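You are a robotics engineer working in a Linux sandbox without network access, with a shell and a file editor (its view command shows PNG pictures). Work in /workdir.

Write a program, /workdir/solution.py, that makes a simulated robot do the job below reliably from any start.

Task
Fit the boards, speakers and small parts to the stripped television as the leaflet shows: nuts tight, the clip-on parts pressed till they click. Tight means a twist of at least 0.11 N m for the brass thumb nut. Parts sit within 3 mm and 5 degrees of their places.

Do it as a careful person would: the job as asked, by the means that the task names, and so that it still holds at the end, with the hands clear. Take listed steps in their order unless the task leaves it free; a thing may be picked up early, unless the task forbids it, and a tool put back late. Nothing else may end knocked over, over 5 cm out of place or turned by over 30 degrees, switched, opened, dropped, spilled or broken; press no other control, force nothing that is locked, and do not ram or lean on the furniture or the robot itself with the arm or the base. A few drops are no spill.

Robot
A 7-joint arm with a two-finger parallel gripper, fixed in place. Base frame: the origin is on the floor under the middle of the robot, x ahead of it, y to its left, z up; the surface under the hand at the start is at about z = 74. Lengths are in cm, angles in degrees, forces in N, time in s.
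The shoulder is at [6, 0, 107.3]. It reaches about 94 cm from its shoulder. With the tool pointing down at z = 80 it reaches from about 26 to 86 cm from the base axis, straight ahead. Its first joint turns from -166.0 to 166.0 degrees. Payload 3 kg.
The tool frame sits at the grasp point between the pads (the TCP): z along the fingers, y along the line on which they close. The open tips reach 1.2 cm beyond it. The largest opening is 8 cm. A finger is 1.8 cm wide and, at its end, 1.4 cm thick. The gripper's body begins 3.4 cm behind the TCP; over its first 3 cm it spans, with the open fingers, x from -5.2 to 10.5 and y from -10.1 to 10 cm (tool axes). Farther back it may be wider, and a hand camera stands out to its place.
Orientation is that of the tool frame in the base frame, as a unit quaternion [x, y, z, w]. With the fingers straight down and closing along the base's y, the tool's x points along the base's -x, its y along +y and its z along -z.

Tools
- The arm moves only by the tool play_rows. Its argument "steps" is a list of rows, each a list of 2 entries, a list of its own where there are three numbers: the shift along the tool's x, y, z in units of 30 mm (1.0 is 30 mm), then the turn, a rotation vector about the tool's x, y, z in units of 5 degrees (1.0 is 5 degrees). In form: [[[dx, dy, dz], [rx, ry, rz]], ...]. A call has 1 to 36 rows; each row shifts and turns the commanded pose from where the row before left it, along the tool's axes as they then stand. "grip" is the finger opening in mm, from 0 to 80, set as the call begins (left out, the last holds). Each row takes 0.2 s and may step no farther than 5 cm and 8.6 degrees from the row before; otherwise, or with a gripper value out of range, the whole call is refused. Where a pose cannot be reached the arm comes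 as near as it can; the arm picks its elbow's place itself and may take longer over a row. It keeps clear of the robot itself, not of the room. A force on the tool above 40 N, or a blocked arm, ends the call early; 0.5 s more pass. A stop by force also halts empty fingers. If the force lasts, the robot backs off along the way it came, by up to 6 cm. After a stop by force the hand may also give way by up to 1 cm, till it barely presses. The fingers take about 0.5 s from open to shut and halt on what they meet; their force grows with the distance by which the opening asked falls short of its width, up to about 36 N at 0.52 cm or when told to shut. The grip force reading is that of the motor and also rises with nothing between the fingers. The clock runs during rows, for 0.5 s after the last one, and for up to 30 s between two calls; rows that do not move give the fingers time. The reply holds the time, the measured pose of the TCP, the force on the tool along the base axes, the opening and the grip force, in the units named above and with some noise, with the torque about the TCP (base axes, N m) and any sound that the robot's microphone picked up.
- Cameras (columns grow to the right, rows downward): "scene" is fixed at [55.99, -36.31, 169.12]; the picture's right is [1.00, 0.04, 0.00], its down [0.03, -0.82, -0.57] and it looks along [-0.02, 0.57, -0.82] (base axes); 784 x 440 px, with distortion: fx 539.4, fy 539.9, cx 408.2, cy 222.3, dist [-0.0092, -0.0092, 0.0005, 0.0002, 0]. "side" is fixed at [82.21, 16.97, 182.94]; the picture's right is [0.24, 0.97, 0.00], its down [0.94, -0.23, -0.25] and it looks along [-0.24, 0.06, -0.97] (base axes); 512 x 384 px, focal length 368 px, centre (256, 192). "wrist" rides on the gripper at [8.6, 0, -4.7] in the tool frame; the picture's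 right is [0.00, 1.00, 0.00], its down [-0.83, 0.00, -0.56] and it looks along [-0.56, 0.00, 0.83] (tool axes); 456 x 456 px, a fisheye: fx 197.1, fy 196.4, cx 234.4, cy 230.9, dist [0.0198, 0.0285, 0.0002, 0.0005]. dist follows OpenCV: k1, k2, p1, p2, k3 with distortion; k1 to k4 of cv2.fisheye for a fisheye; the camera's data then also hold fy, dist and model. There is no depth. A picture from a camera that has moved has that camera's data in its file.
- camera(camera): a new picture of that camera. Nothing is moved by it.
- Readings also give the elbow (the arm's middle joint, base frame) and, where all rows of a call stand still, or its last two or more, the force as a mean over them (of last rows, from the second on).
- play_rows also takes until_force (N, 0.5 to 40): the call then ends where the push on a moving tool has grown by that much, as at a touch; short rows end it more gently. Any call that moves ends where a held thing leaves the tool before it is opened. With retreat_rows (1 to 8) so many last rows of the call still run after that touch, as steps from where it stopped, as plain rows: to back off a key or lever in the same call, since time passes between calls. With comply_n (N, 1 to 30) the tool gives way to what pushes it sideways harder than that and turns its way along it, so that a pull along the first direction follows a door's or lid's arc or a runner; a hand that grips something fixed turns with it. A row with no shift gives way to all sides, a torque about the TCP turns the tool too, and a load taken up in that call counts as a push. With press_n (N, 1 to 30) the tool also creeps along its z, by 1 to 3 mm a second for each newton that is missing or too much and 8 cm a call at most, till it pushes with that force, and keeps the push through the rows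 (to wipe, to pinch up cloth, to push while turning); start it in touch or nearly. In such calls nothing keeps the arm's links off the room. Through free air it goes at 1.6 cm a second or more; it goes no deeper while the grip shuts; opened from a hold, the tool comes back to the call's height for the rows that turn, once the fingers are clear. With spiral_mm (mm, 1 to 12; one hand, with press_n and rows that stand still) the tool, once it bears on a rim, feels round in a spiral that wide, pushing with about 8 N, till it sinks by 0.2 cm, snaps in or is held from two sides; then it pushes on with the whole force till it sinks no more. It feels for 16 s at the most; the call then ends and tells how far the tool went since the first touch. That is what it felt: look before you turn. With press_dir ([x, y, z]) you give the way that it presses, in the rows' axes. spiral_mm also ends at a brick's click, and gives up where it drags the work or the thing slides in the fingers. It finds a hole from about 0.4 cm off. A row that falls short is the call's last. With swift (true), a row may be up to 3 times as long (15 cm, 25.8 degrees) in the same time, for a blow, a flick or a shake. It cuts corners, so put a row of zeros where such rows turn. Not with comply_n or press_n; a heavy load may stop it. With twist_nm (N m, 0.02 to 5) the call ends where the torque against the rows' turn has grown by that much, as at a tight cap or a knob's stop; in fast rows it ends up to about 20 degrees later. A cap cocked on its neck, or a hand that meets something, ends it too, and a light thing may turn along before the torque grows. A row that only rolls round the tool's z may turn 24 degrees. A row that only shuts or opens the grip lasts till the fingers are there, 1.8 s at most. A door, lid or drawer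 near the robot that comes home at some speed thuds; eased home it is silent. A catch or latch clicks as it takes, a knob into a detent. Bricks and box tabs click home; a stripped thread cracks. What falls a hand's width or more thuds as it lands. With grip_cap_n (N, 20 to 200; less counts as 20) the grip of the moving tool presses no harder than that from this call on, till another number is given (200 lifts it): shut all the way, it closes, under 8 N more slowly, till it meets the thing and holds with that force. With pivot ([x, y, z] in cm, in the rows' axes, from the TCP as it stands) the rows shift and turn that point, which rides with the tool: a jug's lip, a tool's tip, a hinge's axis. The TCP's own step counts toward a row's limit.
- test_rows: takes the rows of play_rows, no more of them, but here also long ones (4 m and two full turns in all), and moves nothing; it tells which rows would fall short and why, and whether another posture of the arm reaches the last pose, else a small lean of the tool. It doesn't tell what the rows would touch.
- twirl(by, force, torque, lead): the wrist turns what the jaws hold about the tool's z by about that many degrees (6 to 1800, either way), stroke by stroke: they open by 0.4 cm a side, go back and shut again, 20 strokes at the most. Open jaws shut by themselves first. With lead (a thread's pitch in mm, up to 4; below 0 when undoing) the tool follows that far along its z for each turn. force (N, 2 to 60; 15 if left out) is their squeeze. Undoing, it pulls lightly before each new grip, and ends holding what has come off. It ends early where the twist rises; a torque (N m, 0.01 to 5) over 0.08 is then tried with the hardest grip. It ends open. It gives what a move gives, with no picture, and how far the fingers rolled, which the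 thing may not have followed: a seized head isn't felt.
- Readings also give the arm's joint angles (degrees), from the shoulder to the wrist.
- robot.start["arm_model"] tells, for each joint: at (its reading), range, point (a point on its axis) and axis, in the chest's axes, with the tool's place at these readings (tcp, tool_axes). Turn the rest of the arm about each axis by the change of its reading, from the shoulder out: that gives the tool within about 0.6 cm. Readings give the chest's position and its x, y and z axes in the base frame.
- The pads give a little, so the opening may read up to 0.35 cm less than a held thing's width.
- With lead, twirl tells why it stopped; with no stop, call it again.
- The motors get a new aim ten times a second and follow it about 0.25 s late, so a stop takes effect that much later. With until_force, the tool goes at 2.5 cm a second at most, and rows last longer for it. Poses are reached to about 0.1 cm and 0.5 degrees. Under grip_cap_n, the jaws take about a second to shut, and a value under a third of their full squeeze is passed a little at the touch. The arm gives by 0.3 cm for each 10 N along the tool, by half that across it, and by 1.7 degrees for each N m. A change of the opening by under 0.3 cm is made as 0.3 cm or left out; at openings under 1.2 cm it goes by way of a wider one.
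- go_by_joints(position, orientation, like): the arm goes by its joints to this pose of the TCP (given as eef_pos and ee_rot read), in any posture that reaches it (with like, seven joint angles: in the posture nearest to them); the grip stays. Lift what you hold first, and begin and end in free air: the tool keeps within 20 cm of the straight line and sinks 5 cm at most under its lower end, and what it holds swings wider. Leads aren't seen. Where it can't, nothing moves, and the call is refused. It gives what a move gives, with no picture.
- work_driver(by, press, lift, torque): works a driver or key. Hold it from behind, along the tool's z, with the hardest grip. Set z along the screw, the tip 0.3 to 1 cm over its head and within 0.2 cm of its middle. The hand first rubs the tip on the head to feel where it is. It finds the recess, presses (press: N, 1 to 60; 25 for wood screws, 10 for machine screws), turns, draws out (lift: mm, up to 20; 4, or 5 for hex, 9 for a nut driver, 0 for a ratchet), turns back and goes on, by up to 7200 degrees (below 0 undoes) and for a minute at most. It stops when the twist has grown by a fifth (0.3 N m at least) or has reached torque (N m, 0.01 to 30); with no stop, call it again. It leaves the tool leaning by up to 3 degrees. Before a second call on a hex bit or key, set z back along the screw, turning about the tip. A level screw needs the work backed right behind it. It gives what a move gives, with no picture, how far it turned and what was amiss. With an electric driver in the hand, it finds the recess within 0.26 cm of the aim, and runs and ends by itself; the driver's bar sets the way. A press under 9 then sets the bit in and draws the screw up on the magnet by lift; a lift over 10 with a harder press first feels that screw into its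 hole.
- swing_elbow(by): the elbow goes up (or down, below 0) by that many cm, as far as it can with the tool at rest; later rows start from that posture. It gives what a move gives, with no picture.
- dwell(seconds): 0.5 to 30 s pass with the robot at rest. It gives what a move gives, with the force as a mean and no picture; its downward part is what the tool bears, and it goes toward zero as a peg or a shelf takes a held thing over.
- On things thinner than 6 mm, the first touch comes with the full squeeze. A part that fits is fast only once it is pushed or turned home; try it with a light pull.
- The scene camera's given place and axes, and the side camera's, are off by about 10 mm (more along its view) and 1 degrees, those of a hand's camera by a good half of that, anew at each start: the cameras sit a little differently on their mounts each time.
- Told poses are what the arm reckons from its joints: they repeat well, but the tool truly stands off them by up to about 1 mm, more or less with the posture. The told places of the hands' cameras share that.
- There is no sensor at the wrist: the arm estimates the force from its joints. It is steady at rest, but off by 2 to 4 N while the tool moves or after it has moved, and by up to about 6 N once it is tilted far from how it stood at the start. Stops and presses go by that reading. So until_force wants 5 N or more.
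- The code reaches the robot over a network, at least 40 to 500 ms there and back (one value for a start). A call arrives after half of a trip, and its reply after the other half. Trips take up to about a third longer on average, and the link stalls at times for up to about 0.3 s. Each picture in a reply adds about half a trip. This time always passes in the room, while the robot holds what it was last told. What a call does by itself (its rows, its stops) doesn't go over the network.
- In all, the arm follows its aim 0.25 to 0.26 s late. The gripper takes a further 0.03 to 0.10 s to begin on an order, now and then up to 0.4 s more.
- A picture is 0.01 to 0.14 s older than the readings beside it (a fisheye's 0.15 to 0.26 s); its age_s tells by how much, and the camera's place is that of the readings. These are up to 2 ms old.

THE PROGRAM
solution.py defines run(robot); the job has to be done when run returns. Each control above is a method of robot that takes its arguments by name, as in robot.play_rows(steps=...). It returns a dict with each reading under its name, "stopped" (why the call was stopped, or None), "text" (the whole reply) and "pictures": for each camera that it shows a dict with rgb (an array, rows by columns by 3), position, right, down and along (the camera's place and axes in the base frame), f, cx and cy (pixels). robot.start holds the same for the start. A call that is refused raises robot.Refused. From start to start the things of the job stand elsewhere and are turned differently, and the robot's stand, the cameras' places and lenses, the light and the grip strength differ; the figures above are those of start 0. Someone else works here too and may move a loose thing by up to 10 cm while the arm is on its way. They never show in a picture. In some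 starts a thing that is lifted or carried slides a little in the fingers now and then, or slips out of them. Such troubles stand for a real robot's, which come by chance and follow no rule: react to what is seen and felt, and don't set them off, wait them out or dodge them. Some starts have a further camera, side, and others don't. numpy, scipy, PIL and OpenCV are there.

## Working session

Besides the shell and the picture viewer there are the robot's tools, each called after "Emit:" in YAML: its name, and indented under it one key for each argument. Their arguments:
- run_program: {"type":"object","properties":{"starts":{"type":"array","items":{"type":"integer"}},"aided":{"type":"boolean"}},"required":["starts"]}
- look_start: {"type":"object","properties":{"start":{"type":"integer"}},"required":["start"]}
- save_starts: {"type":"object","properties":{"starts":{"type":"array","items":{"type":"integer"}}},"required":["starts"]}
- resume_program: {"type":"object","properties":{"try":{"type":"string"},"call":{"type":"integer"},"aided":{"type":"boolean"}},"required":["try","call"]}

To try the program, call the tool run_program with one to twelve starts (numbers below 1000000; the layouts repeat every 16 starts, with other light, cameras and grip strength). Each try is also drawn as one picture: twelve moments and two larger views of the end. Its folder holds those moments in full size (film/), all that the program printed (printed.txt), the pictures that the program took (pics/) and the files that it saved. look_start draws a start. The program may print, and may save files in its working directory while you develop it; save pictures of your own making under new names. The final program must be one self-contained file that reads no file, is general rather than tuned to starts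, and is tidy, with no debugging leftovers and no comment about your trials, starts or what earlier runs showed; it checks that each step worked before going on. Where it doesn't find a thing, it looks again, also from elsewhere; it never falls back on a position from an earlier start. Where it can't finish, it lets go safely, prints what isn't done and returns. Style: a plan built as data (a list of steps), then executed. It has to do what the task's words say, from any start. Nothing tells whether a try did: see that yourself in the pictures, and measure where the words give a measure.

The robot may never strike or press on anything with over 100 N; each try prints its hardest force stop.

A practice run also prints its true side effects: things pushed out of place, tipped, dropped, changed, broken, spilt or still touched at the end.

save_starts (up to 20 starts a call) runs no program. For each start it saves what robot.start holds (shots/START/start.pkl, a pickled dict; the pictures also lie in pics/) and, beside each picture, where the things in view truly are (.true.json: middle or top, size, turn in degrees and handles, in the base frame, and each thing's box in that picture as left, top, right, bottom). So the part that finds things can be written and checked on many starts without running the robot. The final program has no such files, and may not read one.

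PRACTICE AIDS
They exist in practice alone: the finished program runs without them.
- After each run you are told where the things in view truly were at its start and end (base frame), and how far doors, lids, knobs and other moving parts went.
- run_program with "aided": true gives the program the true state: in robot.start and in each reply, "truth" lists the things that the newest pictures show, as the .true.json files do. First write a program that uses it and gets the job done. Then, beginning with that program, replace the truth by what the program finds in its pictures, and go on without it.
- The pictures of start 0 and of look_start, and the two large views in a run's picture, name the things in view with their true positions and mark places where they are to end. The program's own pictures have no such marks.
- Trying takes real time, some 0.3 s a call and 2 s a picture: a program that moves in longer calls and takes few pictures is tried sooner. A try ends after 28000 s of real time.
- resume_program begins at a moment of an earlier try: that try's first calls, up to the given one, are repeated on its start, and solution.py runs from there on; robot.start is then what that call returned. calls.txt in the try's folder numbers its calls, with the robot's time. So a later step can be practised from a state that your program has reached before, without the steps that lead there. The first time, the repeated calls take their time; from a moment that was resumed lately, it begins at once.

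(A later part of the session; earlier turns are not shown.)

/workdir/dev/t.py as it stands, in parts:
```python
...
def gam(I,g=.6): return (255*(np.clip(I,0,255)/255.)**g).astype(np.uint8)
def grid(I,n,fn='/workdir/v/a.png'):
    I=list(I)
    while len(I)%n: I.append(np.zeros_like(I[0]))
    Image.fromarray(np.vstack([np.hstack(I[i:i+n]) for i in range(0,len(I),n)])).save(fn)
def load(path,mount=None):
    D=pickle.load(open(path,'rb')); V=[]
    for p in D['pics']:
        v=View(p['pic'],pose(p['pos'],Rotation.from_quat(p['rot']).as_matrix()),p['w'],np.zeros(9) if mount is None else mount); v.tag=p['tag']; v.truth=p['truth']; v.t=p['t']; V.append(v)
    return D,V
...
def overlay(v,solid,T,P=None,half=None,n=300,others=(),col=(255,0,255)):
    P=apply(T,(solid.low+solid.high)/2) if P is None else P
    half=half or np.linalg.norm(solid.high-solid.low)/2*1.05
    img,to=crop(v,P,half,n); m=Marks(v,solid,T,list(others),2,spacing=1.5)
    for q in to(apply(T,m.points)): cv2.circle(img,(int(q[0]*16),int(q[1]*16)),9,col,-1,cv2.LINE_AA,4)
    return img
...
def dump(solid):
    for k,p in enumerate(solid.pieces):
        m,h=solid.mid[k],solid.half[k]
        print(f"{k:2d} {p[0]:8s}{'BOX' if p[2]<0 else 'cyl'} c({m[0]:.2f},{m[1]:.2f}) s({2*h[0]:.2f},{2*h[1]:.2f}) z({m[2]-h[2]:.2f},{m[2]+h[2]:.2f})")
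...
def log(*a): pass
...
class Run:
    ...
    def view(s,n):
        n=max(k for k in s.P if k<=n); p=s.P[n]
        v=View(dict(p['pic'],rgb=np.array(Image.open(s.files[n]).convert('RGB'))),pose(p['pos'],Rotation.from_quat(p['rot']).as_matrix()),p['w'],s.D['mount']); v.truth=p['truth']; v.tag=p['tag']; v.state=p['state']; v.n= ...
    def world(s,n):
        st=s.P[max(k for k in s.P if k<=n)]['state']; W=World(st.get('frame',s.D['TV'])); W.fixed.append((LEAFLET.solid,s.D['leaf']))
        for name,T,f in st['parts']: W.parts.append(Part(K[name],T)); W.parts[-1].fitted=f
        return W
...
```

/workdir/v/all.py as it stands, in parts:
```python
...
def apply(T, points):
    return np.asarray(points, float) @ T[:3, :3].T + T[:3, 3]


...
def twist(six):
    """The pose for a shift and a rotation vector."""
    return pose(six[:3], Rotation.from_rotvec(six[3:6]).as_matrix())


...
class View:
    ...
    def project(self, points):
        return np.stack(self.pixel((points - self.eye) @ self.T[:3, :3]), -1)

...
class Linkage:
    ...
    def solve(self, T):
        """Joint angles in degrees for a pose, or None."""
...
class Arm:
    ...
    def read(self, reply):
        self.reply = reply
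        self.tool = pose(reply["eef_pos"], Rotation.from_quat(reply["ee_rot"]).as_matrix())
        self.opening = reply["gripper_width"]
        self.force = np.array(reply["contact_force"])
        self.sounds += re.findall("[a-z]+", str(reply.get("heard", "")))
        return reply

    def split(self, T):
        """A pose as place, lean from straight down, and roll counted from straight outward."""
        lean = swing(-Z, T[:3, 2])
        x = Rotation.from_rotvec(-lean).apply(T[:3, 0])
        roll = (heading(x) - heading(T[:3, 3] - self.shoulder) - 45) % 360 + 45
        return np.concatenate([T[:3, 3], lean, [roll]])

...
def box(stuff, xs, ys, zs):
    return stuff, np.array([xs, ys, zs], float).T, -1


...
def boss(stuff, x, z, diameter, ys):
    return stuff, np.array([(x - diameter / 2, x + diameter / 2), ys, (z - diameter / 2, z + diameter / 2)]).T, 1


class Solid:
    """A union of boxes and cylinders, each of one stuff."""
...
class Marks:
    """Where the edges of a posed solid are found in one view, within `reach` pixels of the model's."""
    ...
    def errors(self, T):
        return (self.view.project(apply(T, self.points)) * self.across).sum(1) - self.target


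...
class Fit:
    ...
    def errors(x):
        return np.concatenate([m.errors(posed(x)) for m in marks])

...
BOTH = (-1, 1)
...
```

```bash
cd /workdir; export OMP_NUM_THREADS=1 OPENBLAS_NUM_THREADS=1; python dev/lg.py '017_start9' 0 9 | cut -c1-170; cat > /tmp/a.py <<'E'
exec(open('/workdir/dev/t.py').read())
I=[]
for name,n,half in [('017_start9',85,2),('017_start9',112,5),('017_start9',448,2.2),('017_start5',91,2),('017_start5',117,2),('017_start12',76,2)]:
    R=Run(name); v=R.view(n); st=v.state; W=R.world(n); p=W.parts[st['held']]; T=v.tool@st['in_hand']
    print(name,n,v.n,st['in_hand'][:3,3].round(2),[ (t['name'],t['centre'],t['tilt']) for t in v.truth if np.linalg.norm(t['centre']-v.tool[:3,3])<2.5], apply(T,p.kind.solid.centre).round(2))
    I.append(overlay(v,p.kind.solid,T,P=v.tool[:3,3],half=half,n=330))
grid(I,3)
E
python /tmp/a.py
```

```text
# 017_start9
35 59 == 0 nylon spacer 114
41 97 identify nylon spacer 1.47/0.69/0.65 t0/0 e[.1 -.2 .]
43 104 pick axY o2.4 G[-.7 0 1.5] sl0 tilt0 c0.21 share .71 moved [0 0 .02]
47 110 shut .0 for 1.2 [.07 -.04 -.01 0 .1 .5] 33.9
55 125 identify nylon spacer 1.28/0.57/0.50 t1/0 e[0 -.1 .]
57 131 pick axY o2.4 G[-.7 0 1.5] sl0 tilt1 c0.13 share .71 moved [.03 .01 .01]
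61 137 shut .0 for 1.2 [-.01 .02 -.02 .2 .1 .] 31.8
69 152 identify nylon spacer .49/0.27/0.11 t94/0 e[.3 -.5 -.4]
69 152 FAIL Trouble('there is no way to take the nylon spacer')
70 157 == 1 nylon spacer 197
76 167 identify nylon spacer 1.25/0.61/0.51 t0/0 e[0 -.2 .]
78 173 pick axY o2.4 G[.7 0 1.4] sl0 tilt0 c0.10 share .46 moved [-.01 .01 .01]
82 179 shut 1.04 for 1.2 [.03 -.07 -.05 0 -.1 .3] 43.7
85 184 hover held .11 [0 -.03 -.01 .1 0 -.] wide .22 [.11 -.3 11.5] t0/0 e[.1 -.1 -.1]
85 184 tv .56 [0 -.04 -.05] [.04 -.05 .1]
88 187 over [0 0 2.21] 1.9
89 189 down [-.01 .01 2.18] F[0 0 .] w1.04 stop 4
90 193 spiral [0 -.48 1.53] F[0 -1. -.] w1.04 stop 10 SANK {went [.0, -.51, -.62], }
91 194 rest [0 -.48 1.53] F[0 -1. -1.] w1.04
92 196 open [.3 -1.5 -1.4] []
97 204 tv .50 [.02 -.02 -.] [.05 0 -.1]
97 204 check .08 [.05 .03 .18 1.8 -1.9 .1] t3/0 e[-.4 .6 .2] []
97 204 == 9 socket plate 253
103 219 identify socket plate 1.25/0.60/1.25 t1
105 225 pick axX o1.6 G[0 -.2 2.5] sl0 tilt1 c-.16 share .66 moved [.02 -.01 .01]
109 231 shut .36 for .4 [-.01 .02 -.04 -.3 .3 -.1] 43.7
112 237 hover held .09 [-.01 -.06 -.03 -.2 -.2 .6] wide .80 [-.03 -.14 -1.6] t1
112 237 tv .53 [.01 -.02 .06] [.07 .01 -.1]
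115 240 over [.03 .03 2.03] 1.73
116 242 down [.04 .04 1.68] F[1. -1. .] w0.36 stop 7
117 248 spiral [.13 .14 .94] F[0 -1. -2.] w0.36 stop 10 SANK {went [.07, .07, -.69], }
118 251 press 10 [.16 .16 .93] F[-6. -4. 11.] w0.36
119 253 press 15 [.19 .18 .92] F[-6. -4. 13.] w0.36
120 256 press 20 [.22 .2 .91] F[-7. -5. 22.] w0.36
121 259 press 25 [.26 .22 .9] F[-8. -4. 26.] w0.36
122 261 press 30 [.29 .24 .9] F[-9. -5. 29.] w0.36
123 262 rest [.3 .25 .89] F[-9. -6. 30.] w0.36
124 264 open [.4 .4 -1.8] []
132 275 thumb 12 [.02 .01 .1] F[-1. -2. 13.] w0.0
133 278 thumb 20 [.04 .01 .08] F[-4. -3. 22.] w0.0
134 281 thumb 28 [.07 -.01 .07] F[-6. -5. 28.] w0.0
135 281 FAIL Traceback (most recent call last):
File "solution.py", line 1724, in run
try: S.carry_out(step)
~~~~~~~~~~~^^^^^^
File "solution.py", line 1625, in carry_out
self.seat(step, way)
~~~~~~~~~^^^^^^^^^^^
File "solution.py", line 1584, in seat
self.thumb(part)
~~~~~~~~~~^^^^^^
File "solution.py", line 1595, in thumb
arm.press(force)
~~~~~~~~~^^^^^^^
File "solution.py", line 279, in press
return self.play([STILL] * 10, press_n=force, press_dir=(-self.tool[2, :3]).tolist(), **options)
~~~~~~~~~^^^^^^^^^^^^^^^^^^^^^^^^^^^^^^^^^^^^^^^^^^^^^^^^^^^^^^^^^^^^^^^^^^^^^^^^^^^^^^^^
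File "solution.py", line 264, in play
if self.read(self.robot.play_rows(steps=rows[at:at + 36], **options))["stopped"]:
~~~~~~~~~~~~~~~~~~~~^^^^^^^^^^^^^^^^^^^^^^^^^^^^^^^^^^^
File "solution.py", line 1662, in call
t=time.time(); s.n+=1; d=f(**kw); a=s.times.setdefault(name,[0,0]); a[0]+=1; a[1]+=time.time()-t
~^^^^^^
~~~~~~~~~~~~^^
Refused: 34 is not a number from 1 to 30

017_start9 85 85 [0.67 0.   1.49] [('nylon spacer', [62.6, 30.2, 80.4], 0)] [62.73 30.08 80.26]
017_start9 112 112 [0.21 0.   2.58] [] [61.87 25.34 81.25]
017_start9 448 448 [-0.05  0.    1.84] [] [44.52 35.16 79.22]
017_start5 91 91 [-0.44  0.    1.41] [('nylon spacer', [58.0, 42.1, 80.5], 179)] [58.   42.15 80.27]
017_start5 117 117 [-0.02  0.    1.38] [('nylon spacer', [66.4, 33.8, 80.2], 2)] [66.39 33.81 80.01]
017_start12 76 76 [-0.64  0.    1.53] [('nylon spacer', [66.3, 26.5, 80.1], 1)] [66.32 26.57 80.19]
```

View /workdir/v/a.png

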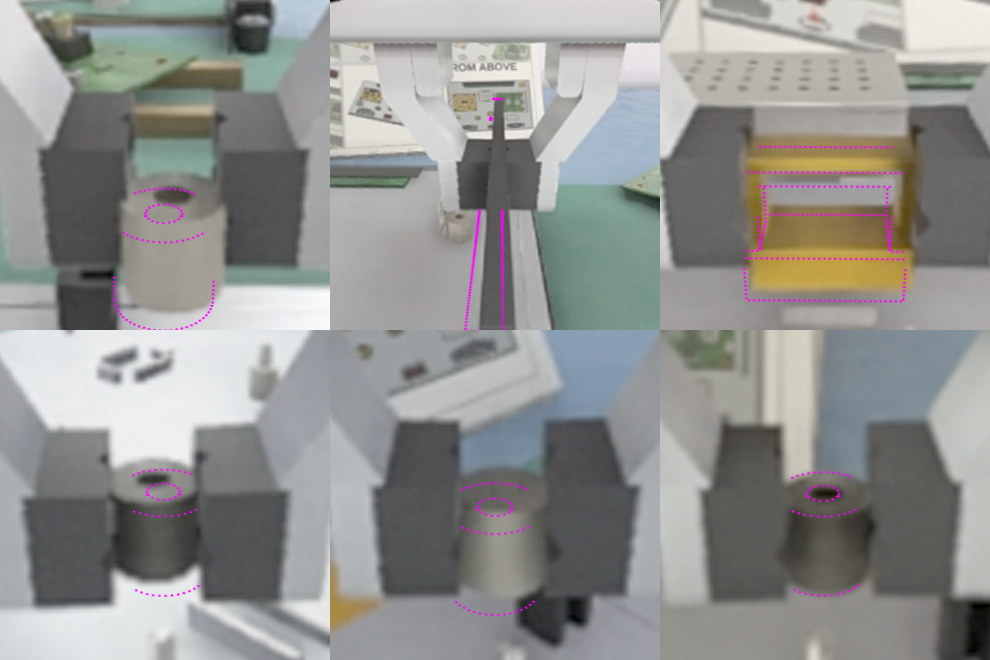

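```bash
cd /workdir; export OMP_NUM_THREADS=1 OPENBLAS_NUM_THREADS=1; cat > /tmp/a.py <<'E'
exec(open('/workdir/dev/t.py').read())
I=[]
def tips(w): return Solid([box('charcoal',(-.9,.9),(s*w/2,s*(w/2+1.4)),(-.6,1.2)) for s in BOTH])
import types
hand_in_view=lambda w: Solid([box('unknown',(-3,3),(-10.5,10.5),(-10,-3.3))])
for name,n in [('017_start9',8),('017_start12',14),('017_start5',20)]:
    R=Run(name); v=R.view(n); print(v.opening,R.D['mount'])
    for s in BOTH: I.append(overlay(v,tips(v.opening),v.tool,P=apply(v.tool,(0,4.7*s,0)),half=2,n=330))
grid([I[i] for i in (0,2,4,1,3,5)],3)
E
python /tmp/a.py
```

```text
8.0 [-0.042  0.364  1.415  0.013 -0.002 -0.011  0.001 -1.655 -1.219]
7.99 [ 0.423 -0.103 -0.196  0.    -0.003  0.003  0.002 -0.884 -1.334]
8.0 [ 0.233  0.345  0.031  0.002  0.005  0.     0.002 -1.625 -0.396]
```

View /workdir/v/a.png

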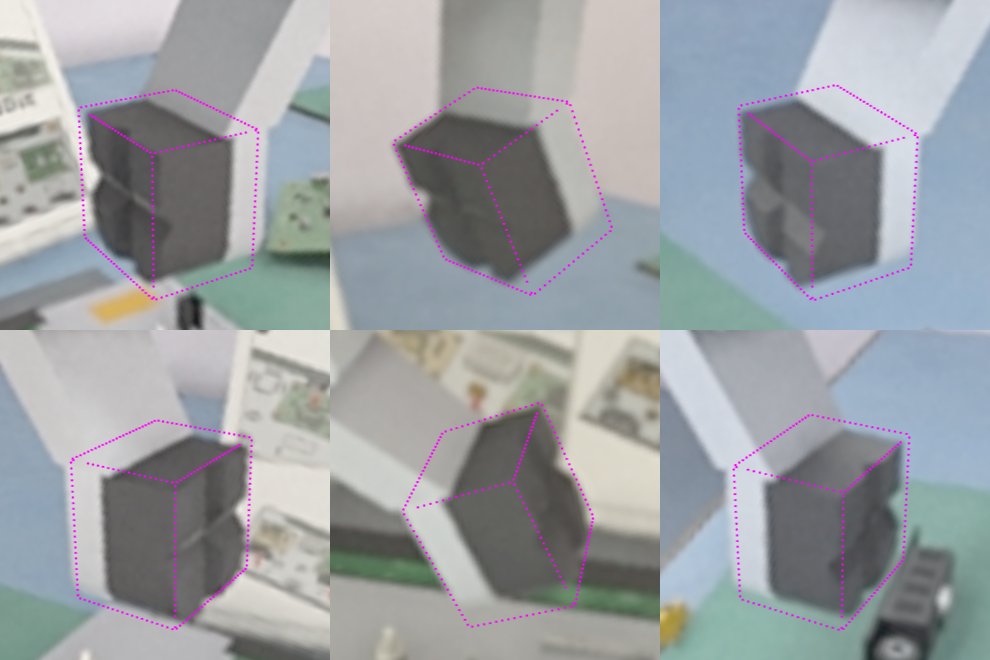

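```bash
cd /workdir; export OMP_NUM_THREADS=1 OPENBLAS_NUM_THREADS=1; cat > /tmp/a.py <<'E'
exec(open('/workdir/dev/t.py').read())
hand_in_view=lambda w: Solid([box('unknown',(-3,3),(-10.5,10.5),(-10,-3.3))])
def make(P,w=8): return Solid([p for s in BOTH for p in (box('charcoal',(P['x0'],P['x1']),(s*(w/2+P['y0']),s*(w/2+P['y1'])),(P['z0'],P['z1'])),)])
runs=sorted(d.split('/')[-1] for d in glob.glob('/workdir/runs/01[347]_*') if glob.glob(d+'/log.pkl'))
S=[]
for name in runs:
    R=Run(name)
    try: V=[R.view(n) for n in sorted(R.P)[2:8]]
    except Exception as e: print(name,e); continue
    V=[v for v in V if v.opening>7.9]; S.append((name,R,V))
P=dict(x0=-.87,x1=.87,y0=0.02,y1=1.0,z0=-.55,z1=1.05)
D={n:np.zeros(6) for n,_,_ in S}
for it,reach in enumerate((4,3,2,2)):
    M={n:[Marks(v,make(P),v.tool@twist(D[n]),[],reach,1.5) for v in V] for n,R,V in S}
    # shared shape, per start shift
    names=list(P); Js=[];es=[];ws=[]
    S0=make(P); dS=np.array([np.hstack([make({**P,k:P[k]+.01}).mid-S0.mid,make({**P,k:P[k]+.01}).half-S0.half])/.01 for k in names])
    N=len(names)+3*len(S)
    for i,(n,R,V) in enumerate(S):
        for m in M[n]:
            v=m.view; T=v.tool@twist(D[n]); W=apply(T,m.points); p0=v.project(W)
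            G=np.stack([((v.project(W+.001*T[:3,a])-p0)*m.across).sum(1)/.001 for a in range(3)],1)
            t=(m.points-S0.mid[m.piece])/S0.half[m.piece]; J=np.zeros((len(G),N)); J[:,:6]=np.einsum('ik,nik->in',np.hstack([G,G*t]),dS[:,m.piece]); J[:,6+3*i:9+3*i]=G
            Js.append(J); es.append(m.errors(T)); ws.append(m.weight)
    J,e,w=map(np.concatenate,(Js,es,ws)); x=np.zeros(N); x0=np.r_[np.zeros(6),np.concatenate([D[n][:3] for n,_,_ in S])]
    C=np.zeros((3,N)); 
    for a in range(3): C[a,6+a::3]=1
    for _ in range(8):
        r=e+J@x; ww=w/(1+(r/(reach/4))**2)**2
        H=J.T@(J*ww[:,None])+np.eye(N)*10+1e6*C.T@C; x=x-np.linalg.solve(H,J.T@(ww*r)+10*x+1e6*C.T@C@(x+x0))
    P={k:P[k]+x[j] for j,k in enumerate(names)}
    for i,(n,_,_) in enumerate(S): D[n][:3]+=x[6+3*i:9+3*i]
    print({k:round(float(a),3) for k,a in P.items()},np.median(abs(r[w>.5])).round(2))
for n,R,V in S: print(n,len(V),D[n][:3].round(2),R.D['mount'][:3].round(2))
I=[]
for n,R,V in S[:3]:
    v=V[0]
    for s in BOTH: I.append(overlay(v,make(P),v.tool@twist(D[n]),P=apply(v.tool,(0,4.7*s,0)),half=1.7,n=300))
grid([I[i] for i in (0,2,4,1,3,5)],3)
E
python /tmp/a.py
```

```text
Traceback (most recent call last):
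  File "/tmp/a.py", line 7, in <module>
    R=Run(name)
  File "<string>", line 163, in __init__
KeyError: 'n'
```

View /workdir/v/a.png

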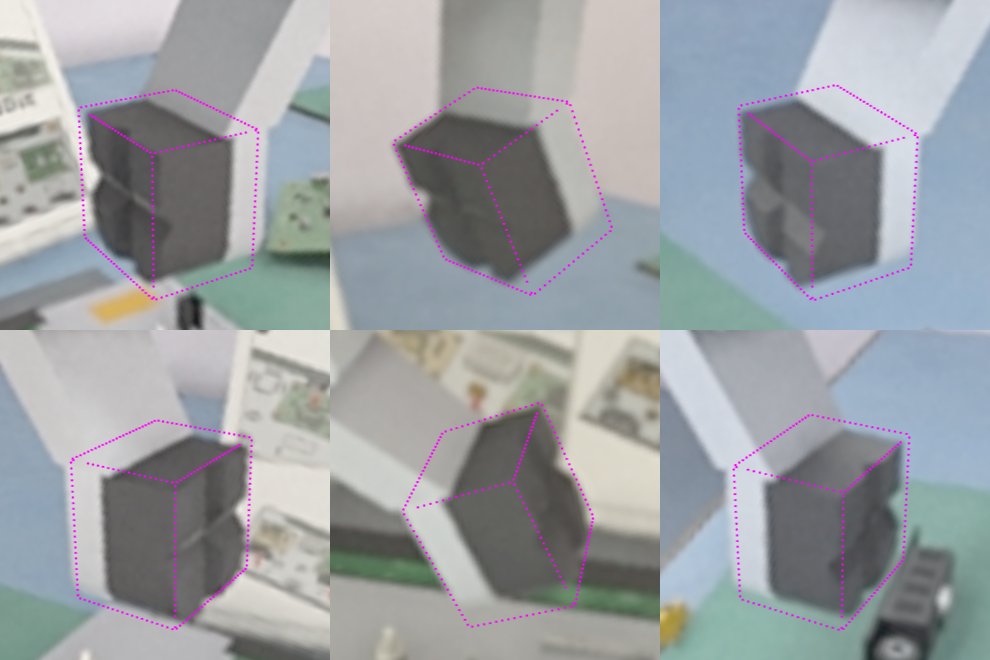

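```bash
cd /workdir; export OMP_NUM_THREADS=1 OPENBLAS_NUM_THREADS=1; cat >> dev/t.py <<'E'
def first_views(name,count=11):
    "the calibration views of a try, its mount and its chassis"
    path='/workdir/runs/'+name; D=pickle.load(open(path+'/log.pkl','rb'))
    if 'n' in D['pics'][0]: R=Run(name); V=[R.view(n) for n in sorted(R.P)[:count+2]]
    else: V=load(path+'/log.pkl',D['mount'])[1][:count+2]
    return V,D['mount'],D['TV']
E
sed -i "s/^    R=Run(name)$/    V,mount,TV=first_views(name); R=mount/; /^    try: V=/d; /^    except Exception as e/d; s/V=\[v for v in V if v.opening>7.9\]/V=[v for v in V[2:8] if v.opening>7.9]/; s/R.D\['mount'\]\[:3\]/R[:3]/" /tmp/a.py; python /tmp/a.py
```

```text
{'x0': -3.243, 'x1': -1.05, 'y0': 1.024, 'y1': 2.186, 'z0': 0.576, 'z1': 2.579} 0.68
{'x0': -4.366, 'x1': -1.916, 'y0': 1.506, 'y1': 2.735, 'z0': 1.099, 'z1': 3.35} 0.58
{'x0': -4.871, 'x1': -2.27, 'y0': 1.727, 'y1': 2.97, 'z0': 1.327, 'z1': 3.719} 0.43
{'x0': -5.361, 'x1': -2.629, 'y0': 1.941, 'y1': 3.211, 'z0': 1.55, 'z1': 4.066} 0.4
013_start10 6 [ 0.12 -0.07  0.16] [ 0.26  0.55 -0.38]
013_start13 6 [ 0.04  0.26 -0.41] [-0.31 -0.02  0.57]
013_start2 6 [ 0.12 -0.05 -0.29] [-0.09  0.03  0.46]
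013_start20 6 [ 0.25 -0.05  0.14] [ 0.07  0.83 -0.33]
013_start24 6 [-0.54 -0.02  0.1 ] [-0.01 -0.36 -0.89]
013_start7 6 [ 0.18 -0.11 -0.21] [0.37 0.49 0.5 ]
014_start1 6 [-0.13  0.08  0.28] [-0.16  0.38 -0.99]
014_start3 6 [-0.16  0.26  0.31] [-0.32  0.28 -0.92]
014_start5 6 [ 0.04 -0.19 -0.03] [0.27 0.36 0.04]
017_start1 6 [-0.15  0.08  0.32] [-0.16  0.32 -0.97]
017_start12 6 [-0.22 -0.23 -0.03] [ 0.42 -0.1  -0.2 ]
017_start3 6 [-0.17  0.28  0.31] [-0.29  0.29 -0.93]
017_start5 6 [ 0.05 -0.2  -0.02] [0.23 0.35 0.03]
017_start9 6 [ 0.58 -0.04 -0.64] [-0.04  0.36  1.42]
```

View /workdir/v/a.png

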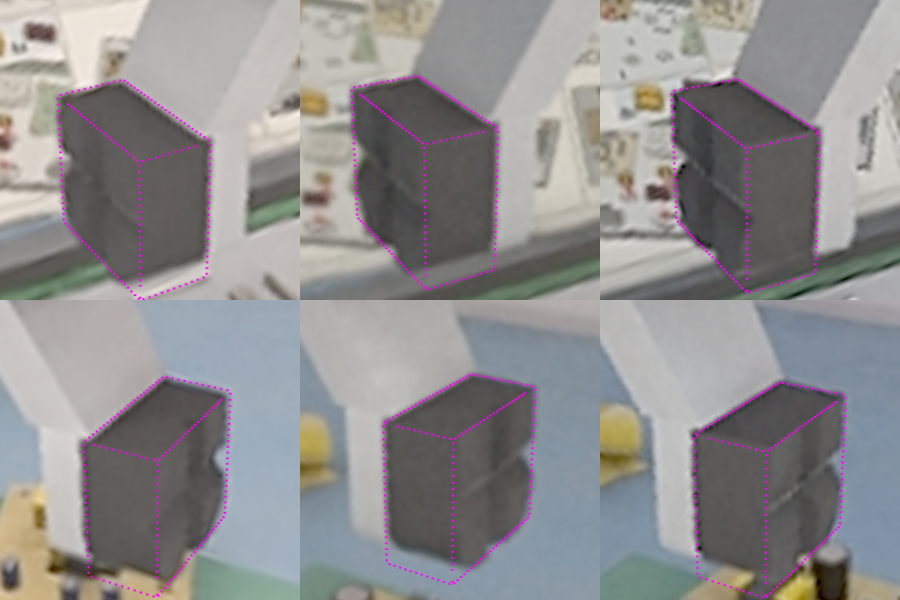

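```bash
cd /workdir; export OMP_NUM_THREADS=1 OPENBLAS_NUM_THREADS=1; sed -i "s/P=dict(x0=-.87,x1=.87,y0=0.02,y1=1.0,z0=-.55,z1=1.05)/P=dict(x0=-.87,x1=.87,y0=0.0,y1=.9,z0=-.45,z1=.9)/; s/H=J.T@(J\*ww\[:,None\])+np.eye(N)\*10+1e6\*C.T@C;/H=J.T@(J*ww[:,None])+np.eye(N)*10+1e6*C.T@C; H[2,2]+=1e10;/; s/enumerate((4,3,2,2))/enumerate((4,3,3,2,2,1.5))/" /tmp/a.py; python /tmp/a.py
```

```text
{'x0': -0.881, 'x1': 0.883, 'y0': 0.0, 'y1': 0.915, 'z0': -0.534, 'z1': 0.97} 0.73
{'x0': -0.865, 'x1': 0.904, 'y0': 0.0, 'y1': 0.905, 'z0': -0.547, 'z1': 0.966} 0.67
{'x0': -0.86, 'x1': 0.909, 'y0': 0.0, 'y1': 0.903, 'z0': -0.549, 'z1': 0.964} 0.65
{'x0': -0.858, 'x1': 0.922, 'y0': 0.0, 'y1': 0.895, 'z0': -0.55, 'z1': 0.952} 0.58
{'x0': -0.858, 'x1': 0.928, 'y0': 0.0, 'y1': 0.892, 'z0': -0.551, 'z1': 0.946} 0.56
{'x0': -0.856, 'x1': 0.935, 'y0': 0.0, 'y1': 0.888, 'z0': -0.551, 'z1': 0.94} 0.5
013_start10 6 [-0.    0.02  0.02] [ 0.26  0.55 -0.38]
013_start13 6 [-0.08  0.09 -0.03] [-0.31 -0.02  0.57]
013_start2 6 [ 0.06 -0.1   0.02] [-0.09  0.03  0.46]
013_start20 6 [ 0.04 -0.04 -0.06] [ 0.07  0.83 -0.33]
013_start24 6 [-0.13 -0.06 -0.01] [-0.01 -0.36 -0.89]
013_start7 6 [-0.08  0.06  0.  ] [0.37 0.49 0.5 ]
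014_start1 6 [ 0.05  0.02 -0.07] [-0.16  0.38 -0.99]
014_start3 6 [0.05 0.11 0.03] [-0.32  0.28 -0.92]
014_start5 6 [-0.02 -0.09  0.03] [0.27 0.36 0.04]
017_start1 6 [ 0.08  0.04 -0.02] [-0.16  0.32 -0.97]
017_start12 6 [-0.1  -0.03  0.05] [ 0.42 -0.1  -0.2 ]
017_start3 6 [0.04 0.14 0.01] [-0.29  0.29 -0.93]
017_start5 6 [-0.01 -0.1   0.03] [0.23 0.35 0.03]
017_start9 6 [ 0.11 -0.07  0.01] [-0.04  0.36  1.42]
```

View /workdir/v/a.png

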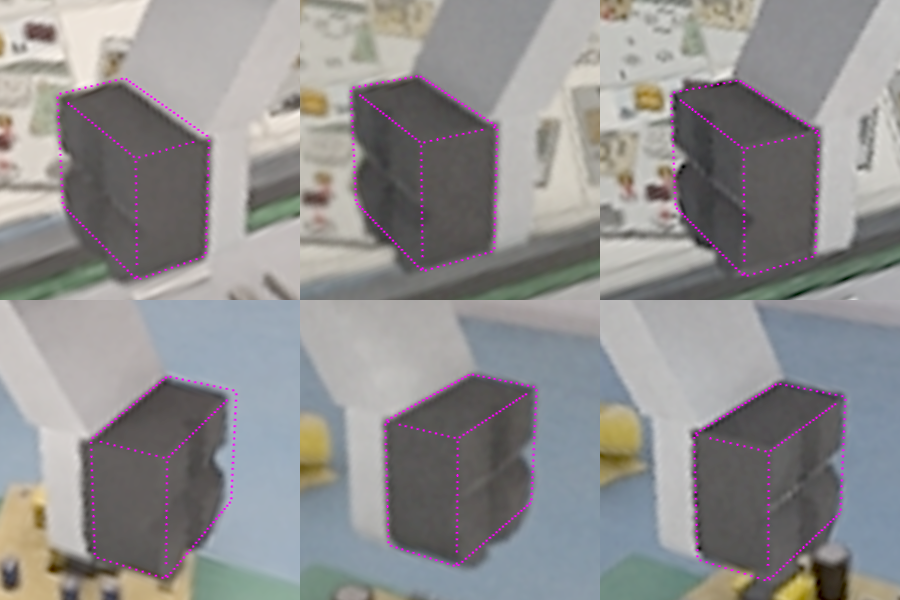

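```bash
cd /workdir; export OMP_NUM_THREADS=1 OPENBLAS_NUM_THREADS=1; cat > /tmp/a.py <<'E'
exec(open('/workdir/dev/t.py').read())
V,mount,TV=first_views('013_start10'); V=[v for v in V if v.opening>7.9]
v=V[0]; print([u.opening for u in V], mount)
I=[]
for name in ['013_start10','013_start13','017_start9']:
    V,mount,TV=first_views(name); V=[v for v in V[1:] if v.opening>7.9]
    m=np.median([u.rgb for u in V],0).astype(np.uint8)
    I.append(cv2.resize(gam(m[195:300,110:360]),None,fx=4,fy=4,interpolation=cv2.INTER_CUBIC))
grid(I[:2],1)
E
python /tmp/a.py
```

```text
[7.99, 7.99, 7.99, 7.99, 7.99, 7.99, 7.99, 7.99, 7.99, 7.99, 7.99, 7.99, 7.99] [ 0.262  0.549 -0.381  0.009 -0.007 -0.004  0.001 -1.064 -0.901]
```

View /workdir/v/a.png

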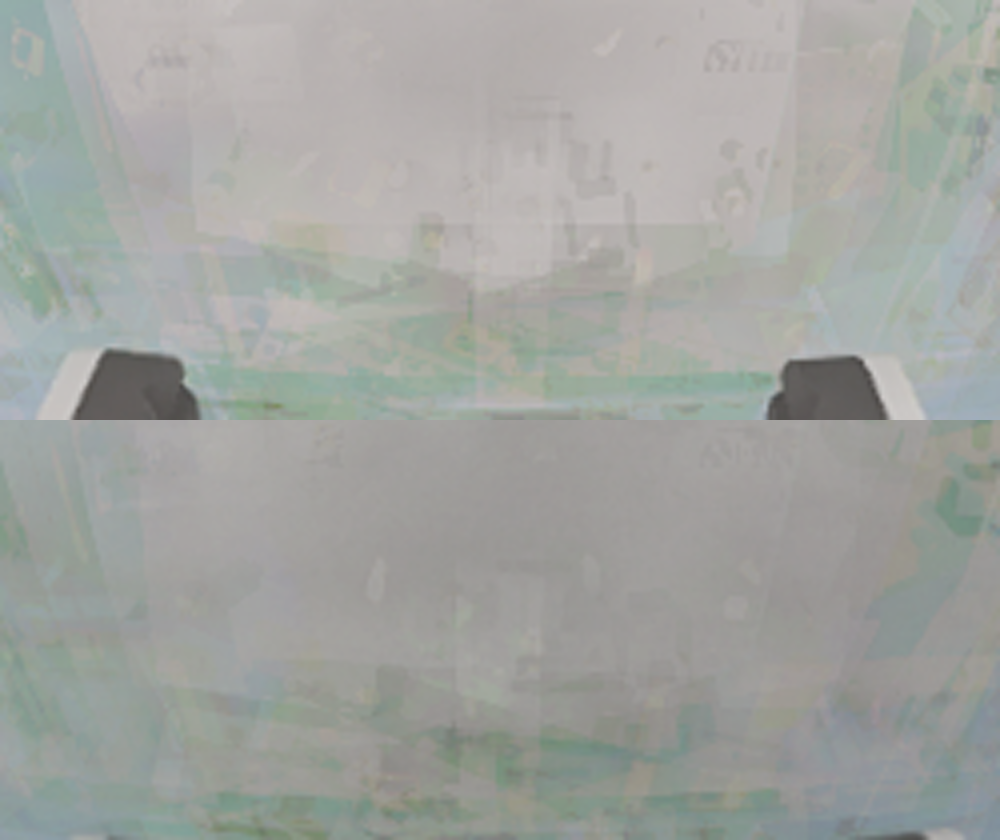

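```bash
cd /workdir; export OMP_NUM_THREADS=1 OPENBLAS_NUM_THREADS=1; cat > /tmp/a.py <<'E'
exec(open('/workdir/dev/t.py').read())
import copy,os
hand_in_view=lambda w: Solid([box('unknown',(-3,3),(-10.5,10.5),(-10,-3.3))])
def make(P,w=8): return Solid([p for s in BOTH for p in (box('charcoal',(P['x0'],P['x1']),(s*(w/2+P['y0']),s*(w/2+P['y1'])),(P['z0'],P['z1'])),
   box('white',(P['a0'],P['a1']),(s*(w/2+P['y1']),s*(w/2+P['y2'])),(P['z0']-.3,P['z2'])),
   box('unknown',(-P['u'],P['u']),(s*(w/2-.1),s*(w/2+.5)),(-.15,1.35)),box('unknown',(-1.05,1.05),(s*(w/2+1.1),s*(w/2+2.7)),(-3,-.4)))])
if not os.path.exists('/tmp/S.pkl'):
    S=[]
    for name in sorted(d.split('/')[-1] for d in glob.glob('/workdir/runs/01[347]_*') if glob.glob(d+'/log.pkl')):
        V,mount,TV=first_views(name); V=[v for v in V[1:] if v.opening>7.9][:11]
        v=copy.copy(V[0]); v.rgb=np.median([u.rgb for u in V],0).astype(np.uint8); S.append((name,mount,[v]))
    pickle.dump(S,open('/tmp/S.pkl','wb'))
S=pickle.load(open('/tmp/S.pkl','rb'))
make=lambda P,w=8: Solid([p for s in BOTH for p in (box('charcoal',(P['x0'],P['x1']),(s*(w/2+P['y0']),s*(w/2+P['y1'])),(P['z0'],P['z1'])),boss('charcoal',0,P['zc'],P['d'],(s*w/2,s*(w/2+P['y2']))))])
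P=dict(x0=-.87,x1=.9,y0=0.0,y1=.9,z0=-.55,z1=.93,zc=.45,d=1.5,y2=.3)
D={n:np.zeros(6) for n,_,_ in S}
for it,reach in enumerate((4,4,3,3,2,2,1.5,1.5)):
    M={n:[Marks(v,make(P),v.tool@twist(D[n]),[],reach,1) for v in V] for n,R,V in S}
    names=list(P); Js=[];es=[];ws=[]; k0=len(P)
    S0=make(P); dS=np.array([np.hstack([make({**P,k:P[k]+.01}).mid-S0.mid,make({**P,k:P[k]+.01}).half-S0.half])/.01 for k in names])
    N=len(names)+4*len(S)
    for i,(n,R,V) in enumerate(S):
        for m in M[n]:
            v=m.view; T=v.tool@twist(D[n]); W=apply(T,m.points); p0=v.project(W)
            G=np.stack([((v.project(W+.001*T[:3,a])-p0)*m.across).sum(1)/.001 for a in range(3)],1)
            t=(m.points-S0.mid[m.piece])/S0.half[m.piece]; J=np.zeros((len(G),N)); J[:,:k0]=np.einsum('ik,nik->in',np.hstack([G,G*t]),dS[:,m.piece]); J[:,k0+4*i:k0+3+4*i]=G
            J[:,k0+4*i+3]=np.cross(m.points,G)@(.88,0,-.48)
            Js.append(J); es.append(m.errors(T)); ws.append(m.weight)
    J,e,w=map(np.concatenate,(Js,es,ws)); x=np.zeros(N); x0=np.r_[np.zeros(k0),np.concatenate([D[n][:4] for n,_,_ in S])]
    C=np.zeros((3,N)); 
    for a in range(3): C[a,k0+a::4]=1
    for _ in range(8):
        r=e+J@x; ww=w/(1+(r/(reach/3))**2)**2
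        H=J.T@(J*ww[:,None])+np.eye(N)*10+1e6*C.T@C; H[2,2]+=1e10; x=x-np.linalg.solve(H,J.T@(ww*r)+10*x+1e6*C.T@C@(x+x0))
    P={k:P[k]+x[j] for j,k in enumerate(names)}
    for i,(n,_,_) in enumerate(S): D[n][:3]+=x[k0+4*i:k0+3+4*i]; D[n][3:]+=x[k0+4*i+3]*np.array((.88,0,-.48))
    if it>4: print({k:round(float(a),3) for k,a in P.items()},np.median(abs(r[w>.5])).round(2))
for n,R,V in S: print(n,len(V),D[n][:3].round(2),np.degrees(D[n][3]/.88).round(2),R[:3].round(2))
I=[]
for n,R,V in S[:2]+S[-1:]:
    v=V[0]; v.T[:3,0]*=1
    for s in BOTH: I.append(overlay(v,make(P),v.tool@twist(D[n]),P=apply(v.tool,(0,4.5*s,0.2)),half=1.5,n=300))
grid([I[i] for i in (0,2,4,1,3,5)],3)
E
python /tmp/a.py
```

```text
{'x0': -0.771, 'x1': 0.838, 'y0': -0.0, 'y1': 0.97, 'z0': -0.472, 'z1': 0.977, 'zc': -0.152, 'd': 2.797, 'y2': 0.151} 0.27
{'x0': -0.768, 'x1': 0.823, 'y0': -0.0, 'y1': 0.98, 'z0': -0.461, 'z1': 0.988, 'zc': -0.153, 'd': 2.801, 'y2': 0.152} 0.24
{'x0': -0.761, 'x1': 0.805, 'y0': -0.0, 'y1': 0.991, 'z0': -0.451, 'z1': 1.001, 'zc': -0.154, 'd': 2.804, 'y2': 0.153} 0.24
013_start10 1 [0.1  0.01 0.  ] 0.0 [ 0.26  0.55 -0.38]
013_start13 1 [-0.06  0.08 -0.01] 0.04 [-0.31 -0.02  0.57]
013_start2 1 [ 0.06 -0.11 -0.01] 0.01 [-0.09  0.03  0.46]
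013_start20 1 [ 0.1  -0.01 -0.04] 0.1 [ 0.07  0.83 -0.33]
013_start24 1 [-0.12 -0.04 -0.  ] 0.04 [-0.01 -0.36 -0.89]
013_start7 1 [-0.07  0.07 -0.02] 0.19 [0.37 0.49 0.5 ]
014_start1 1 [-0.01  0.04 -0.05] -0.05 [-0.16  0.38 -0.99]
014_start3 1 [-0.01  0.09  0.  ] -0.04 [-0.32  0.28 -0.92]
014_start5 1 [-0.01 -0.08  0.03] -0.06 [0.27 0.36 0.04]
017_start1 1 [ 0.02  0.04 -0.01] -0.02 [-0.16  0.32 -0.97]
017_start12 1 [-0.1  -0.02  0.07] 0.08 [ 0.42 -0.1  -0.2 ]
017_start3 1 [-0.02  0.12  0.01] -0.09 [-0.29  0.29 -0.93]
017_start5 1 [-0.   -0.1   0.03] -0.07 [0.23 0.35 0.03]
017_start9 1 [ 0.11 -0.08  0.01] 0.44 [-0.04  0.36  1.42]
```

View /workdir/v/a.png

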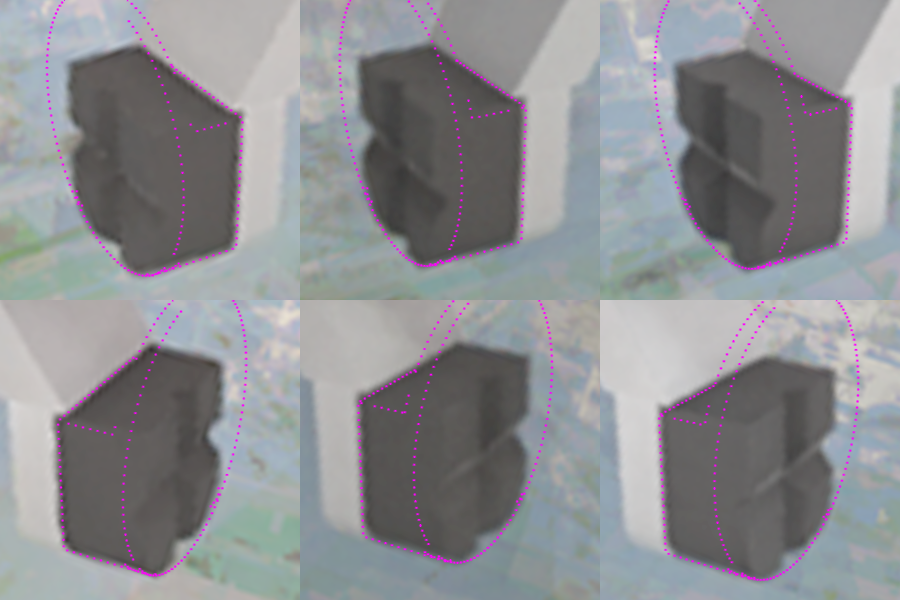

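```bash
cd /workdir; export OMP_NUM_THREADS=1 OPENBLAS_NUM_THREADS=1; sed -i "s/^make=lambda.*/make=lambda P,w=8: Solid([p for s in BOTH for p in (box('charcoal',(-P['x1'],P['x1']),(s*(w\/2+P['y0']),s*(w\/2+P['y1'])),(P['z0'],P['z1'])),box('charcoal',(-P['u'],P['u']),(s*(w\/2+P['y0']),s*(w\/2+P['y1'])),(0,P['z2'])))])/; s/^P=dict(x0.*/P=dict(u=.55,x1=.88,y0=0.0,y1=.9,z0=-.55,z1=.93,z2=1.2)/" /tmp/a.py; python /tmp/a.py
```

```text
{'u': 0.631, 'x1': 0.917, 'y0': 0.0, 'y1': 0.906, 'z0': -0.539, 'z1': 0.918, 'z2': 1.129} 0.27
{'u': 0.628, 'x1': 0.923, 'y0': 0.0, 'y1': 0.903, 'z0': -0.538, 'z1': 0.913, 'z2': 1.13} 0.25
{'u': 0.627, 'x1': 0.924, 'y0': 0.0, 'y1': 0.903, 'z0': -0.538, 'z1': 0.913, 'z2': 1.13} 0.25
013_start10 1 [ 0.1   0.01 -0.  ] -0.04 [ 0.26  0.55 -0.38]
013_start13 1 [-0.05  0.08 -0.02] -0.01 [-0.31 -0.02  0.57]
013_start2 1 [ 0.07 -0.1  -0.01] 0.01 [-0.09  0.03  0.46]
013_start20 1 [ 0.08 -0.02 -0.03] -0.06 [ 0.07  0.83 -0.33]
013_start24 1 [-0.1  -0.03 -0.01] 0.06 [-0.01 -0.36 -0.89]
013_start7 1 [-0.09  0.07 -0.  ] 0.1 [0.37 0.49 0.5 ]
014_start1 1 [ 0.01  0.04 -0.06] -0.08 [-0.16  0.38 -0.99]
014_start3 1 [-0.01  0.08  0.  ] -0.07 [-0.32  0.28 -0.92]
014_start5 1 [-0.03 -0.09  0.04] -0.14 [0.27 0.36 0.04]
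017_start1 1 [ 0.04  0.04 -0.02] -0.05 [-0.16  0.32 -0.97]
017_start12 1 [-0.1  -0.01  0.07] 0.09 [ 0.42 -0.1  -0.2 ]
017_start3 1 [-0.01  0.11 -0.  ] -0.0 [-0.29  0.29 -0.93]
017_start5 1 [-0.02 -0.11  0.04] -0.14 [0.23 0.35 0.03]
017_start9 1 [ 0.11 -0.07  0.01] 0.34 [-0.04  0.36  1.42]
```

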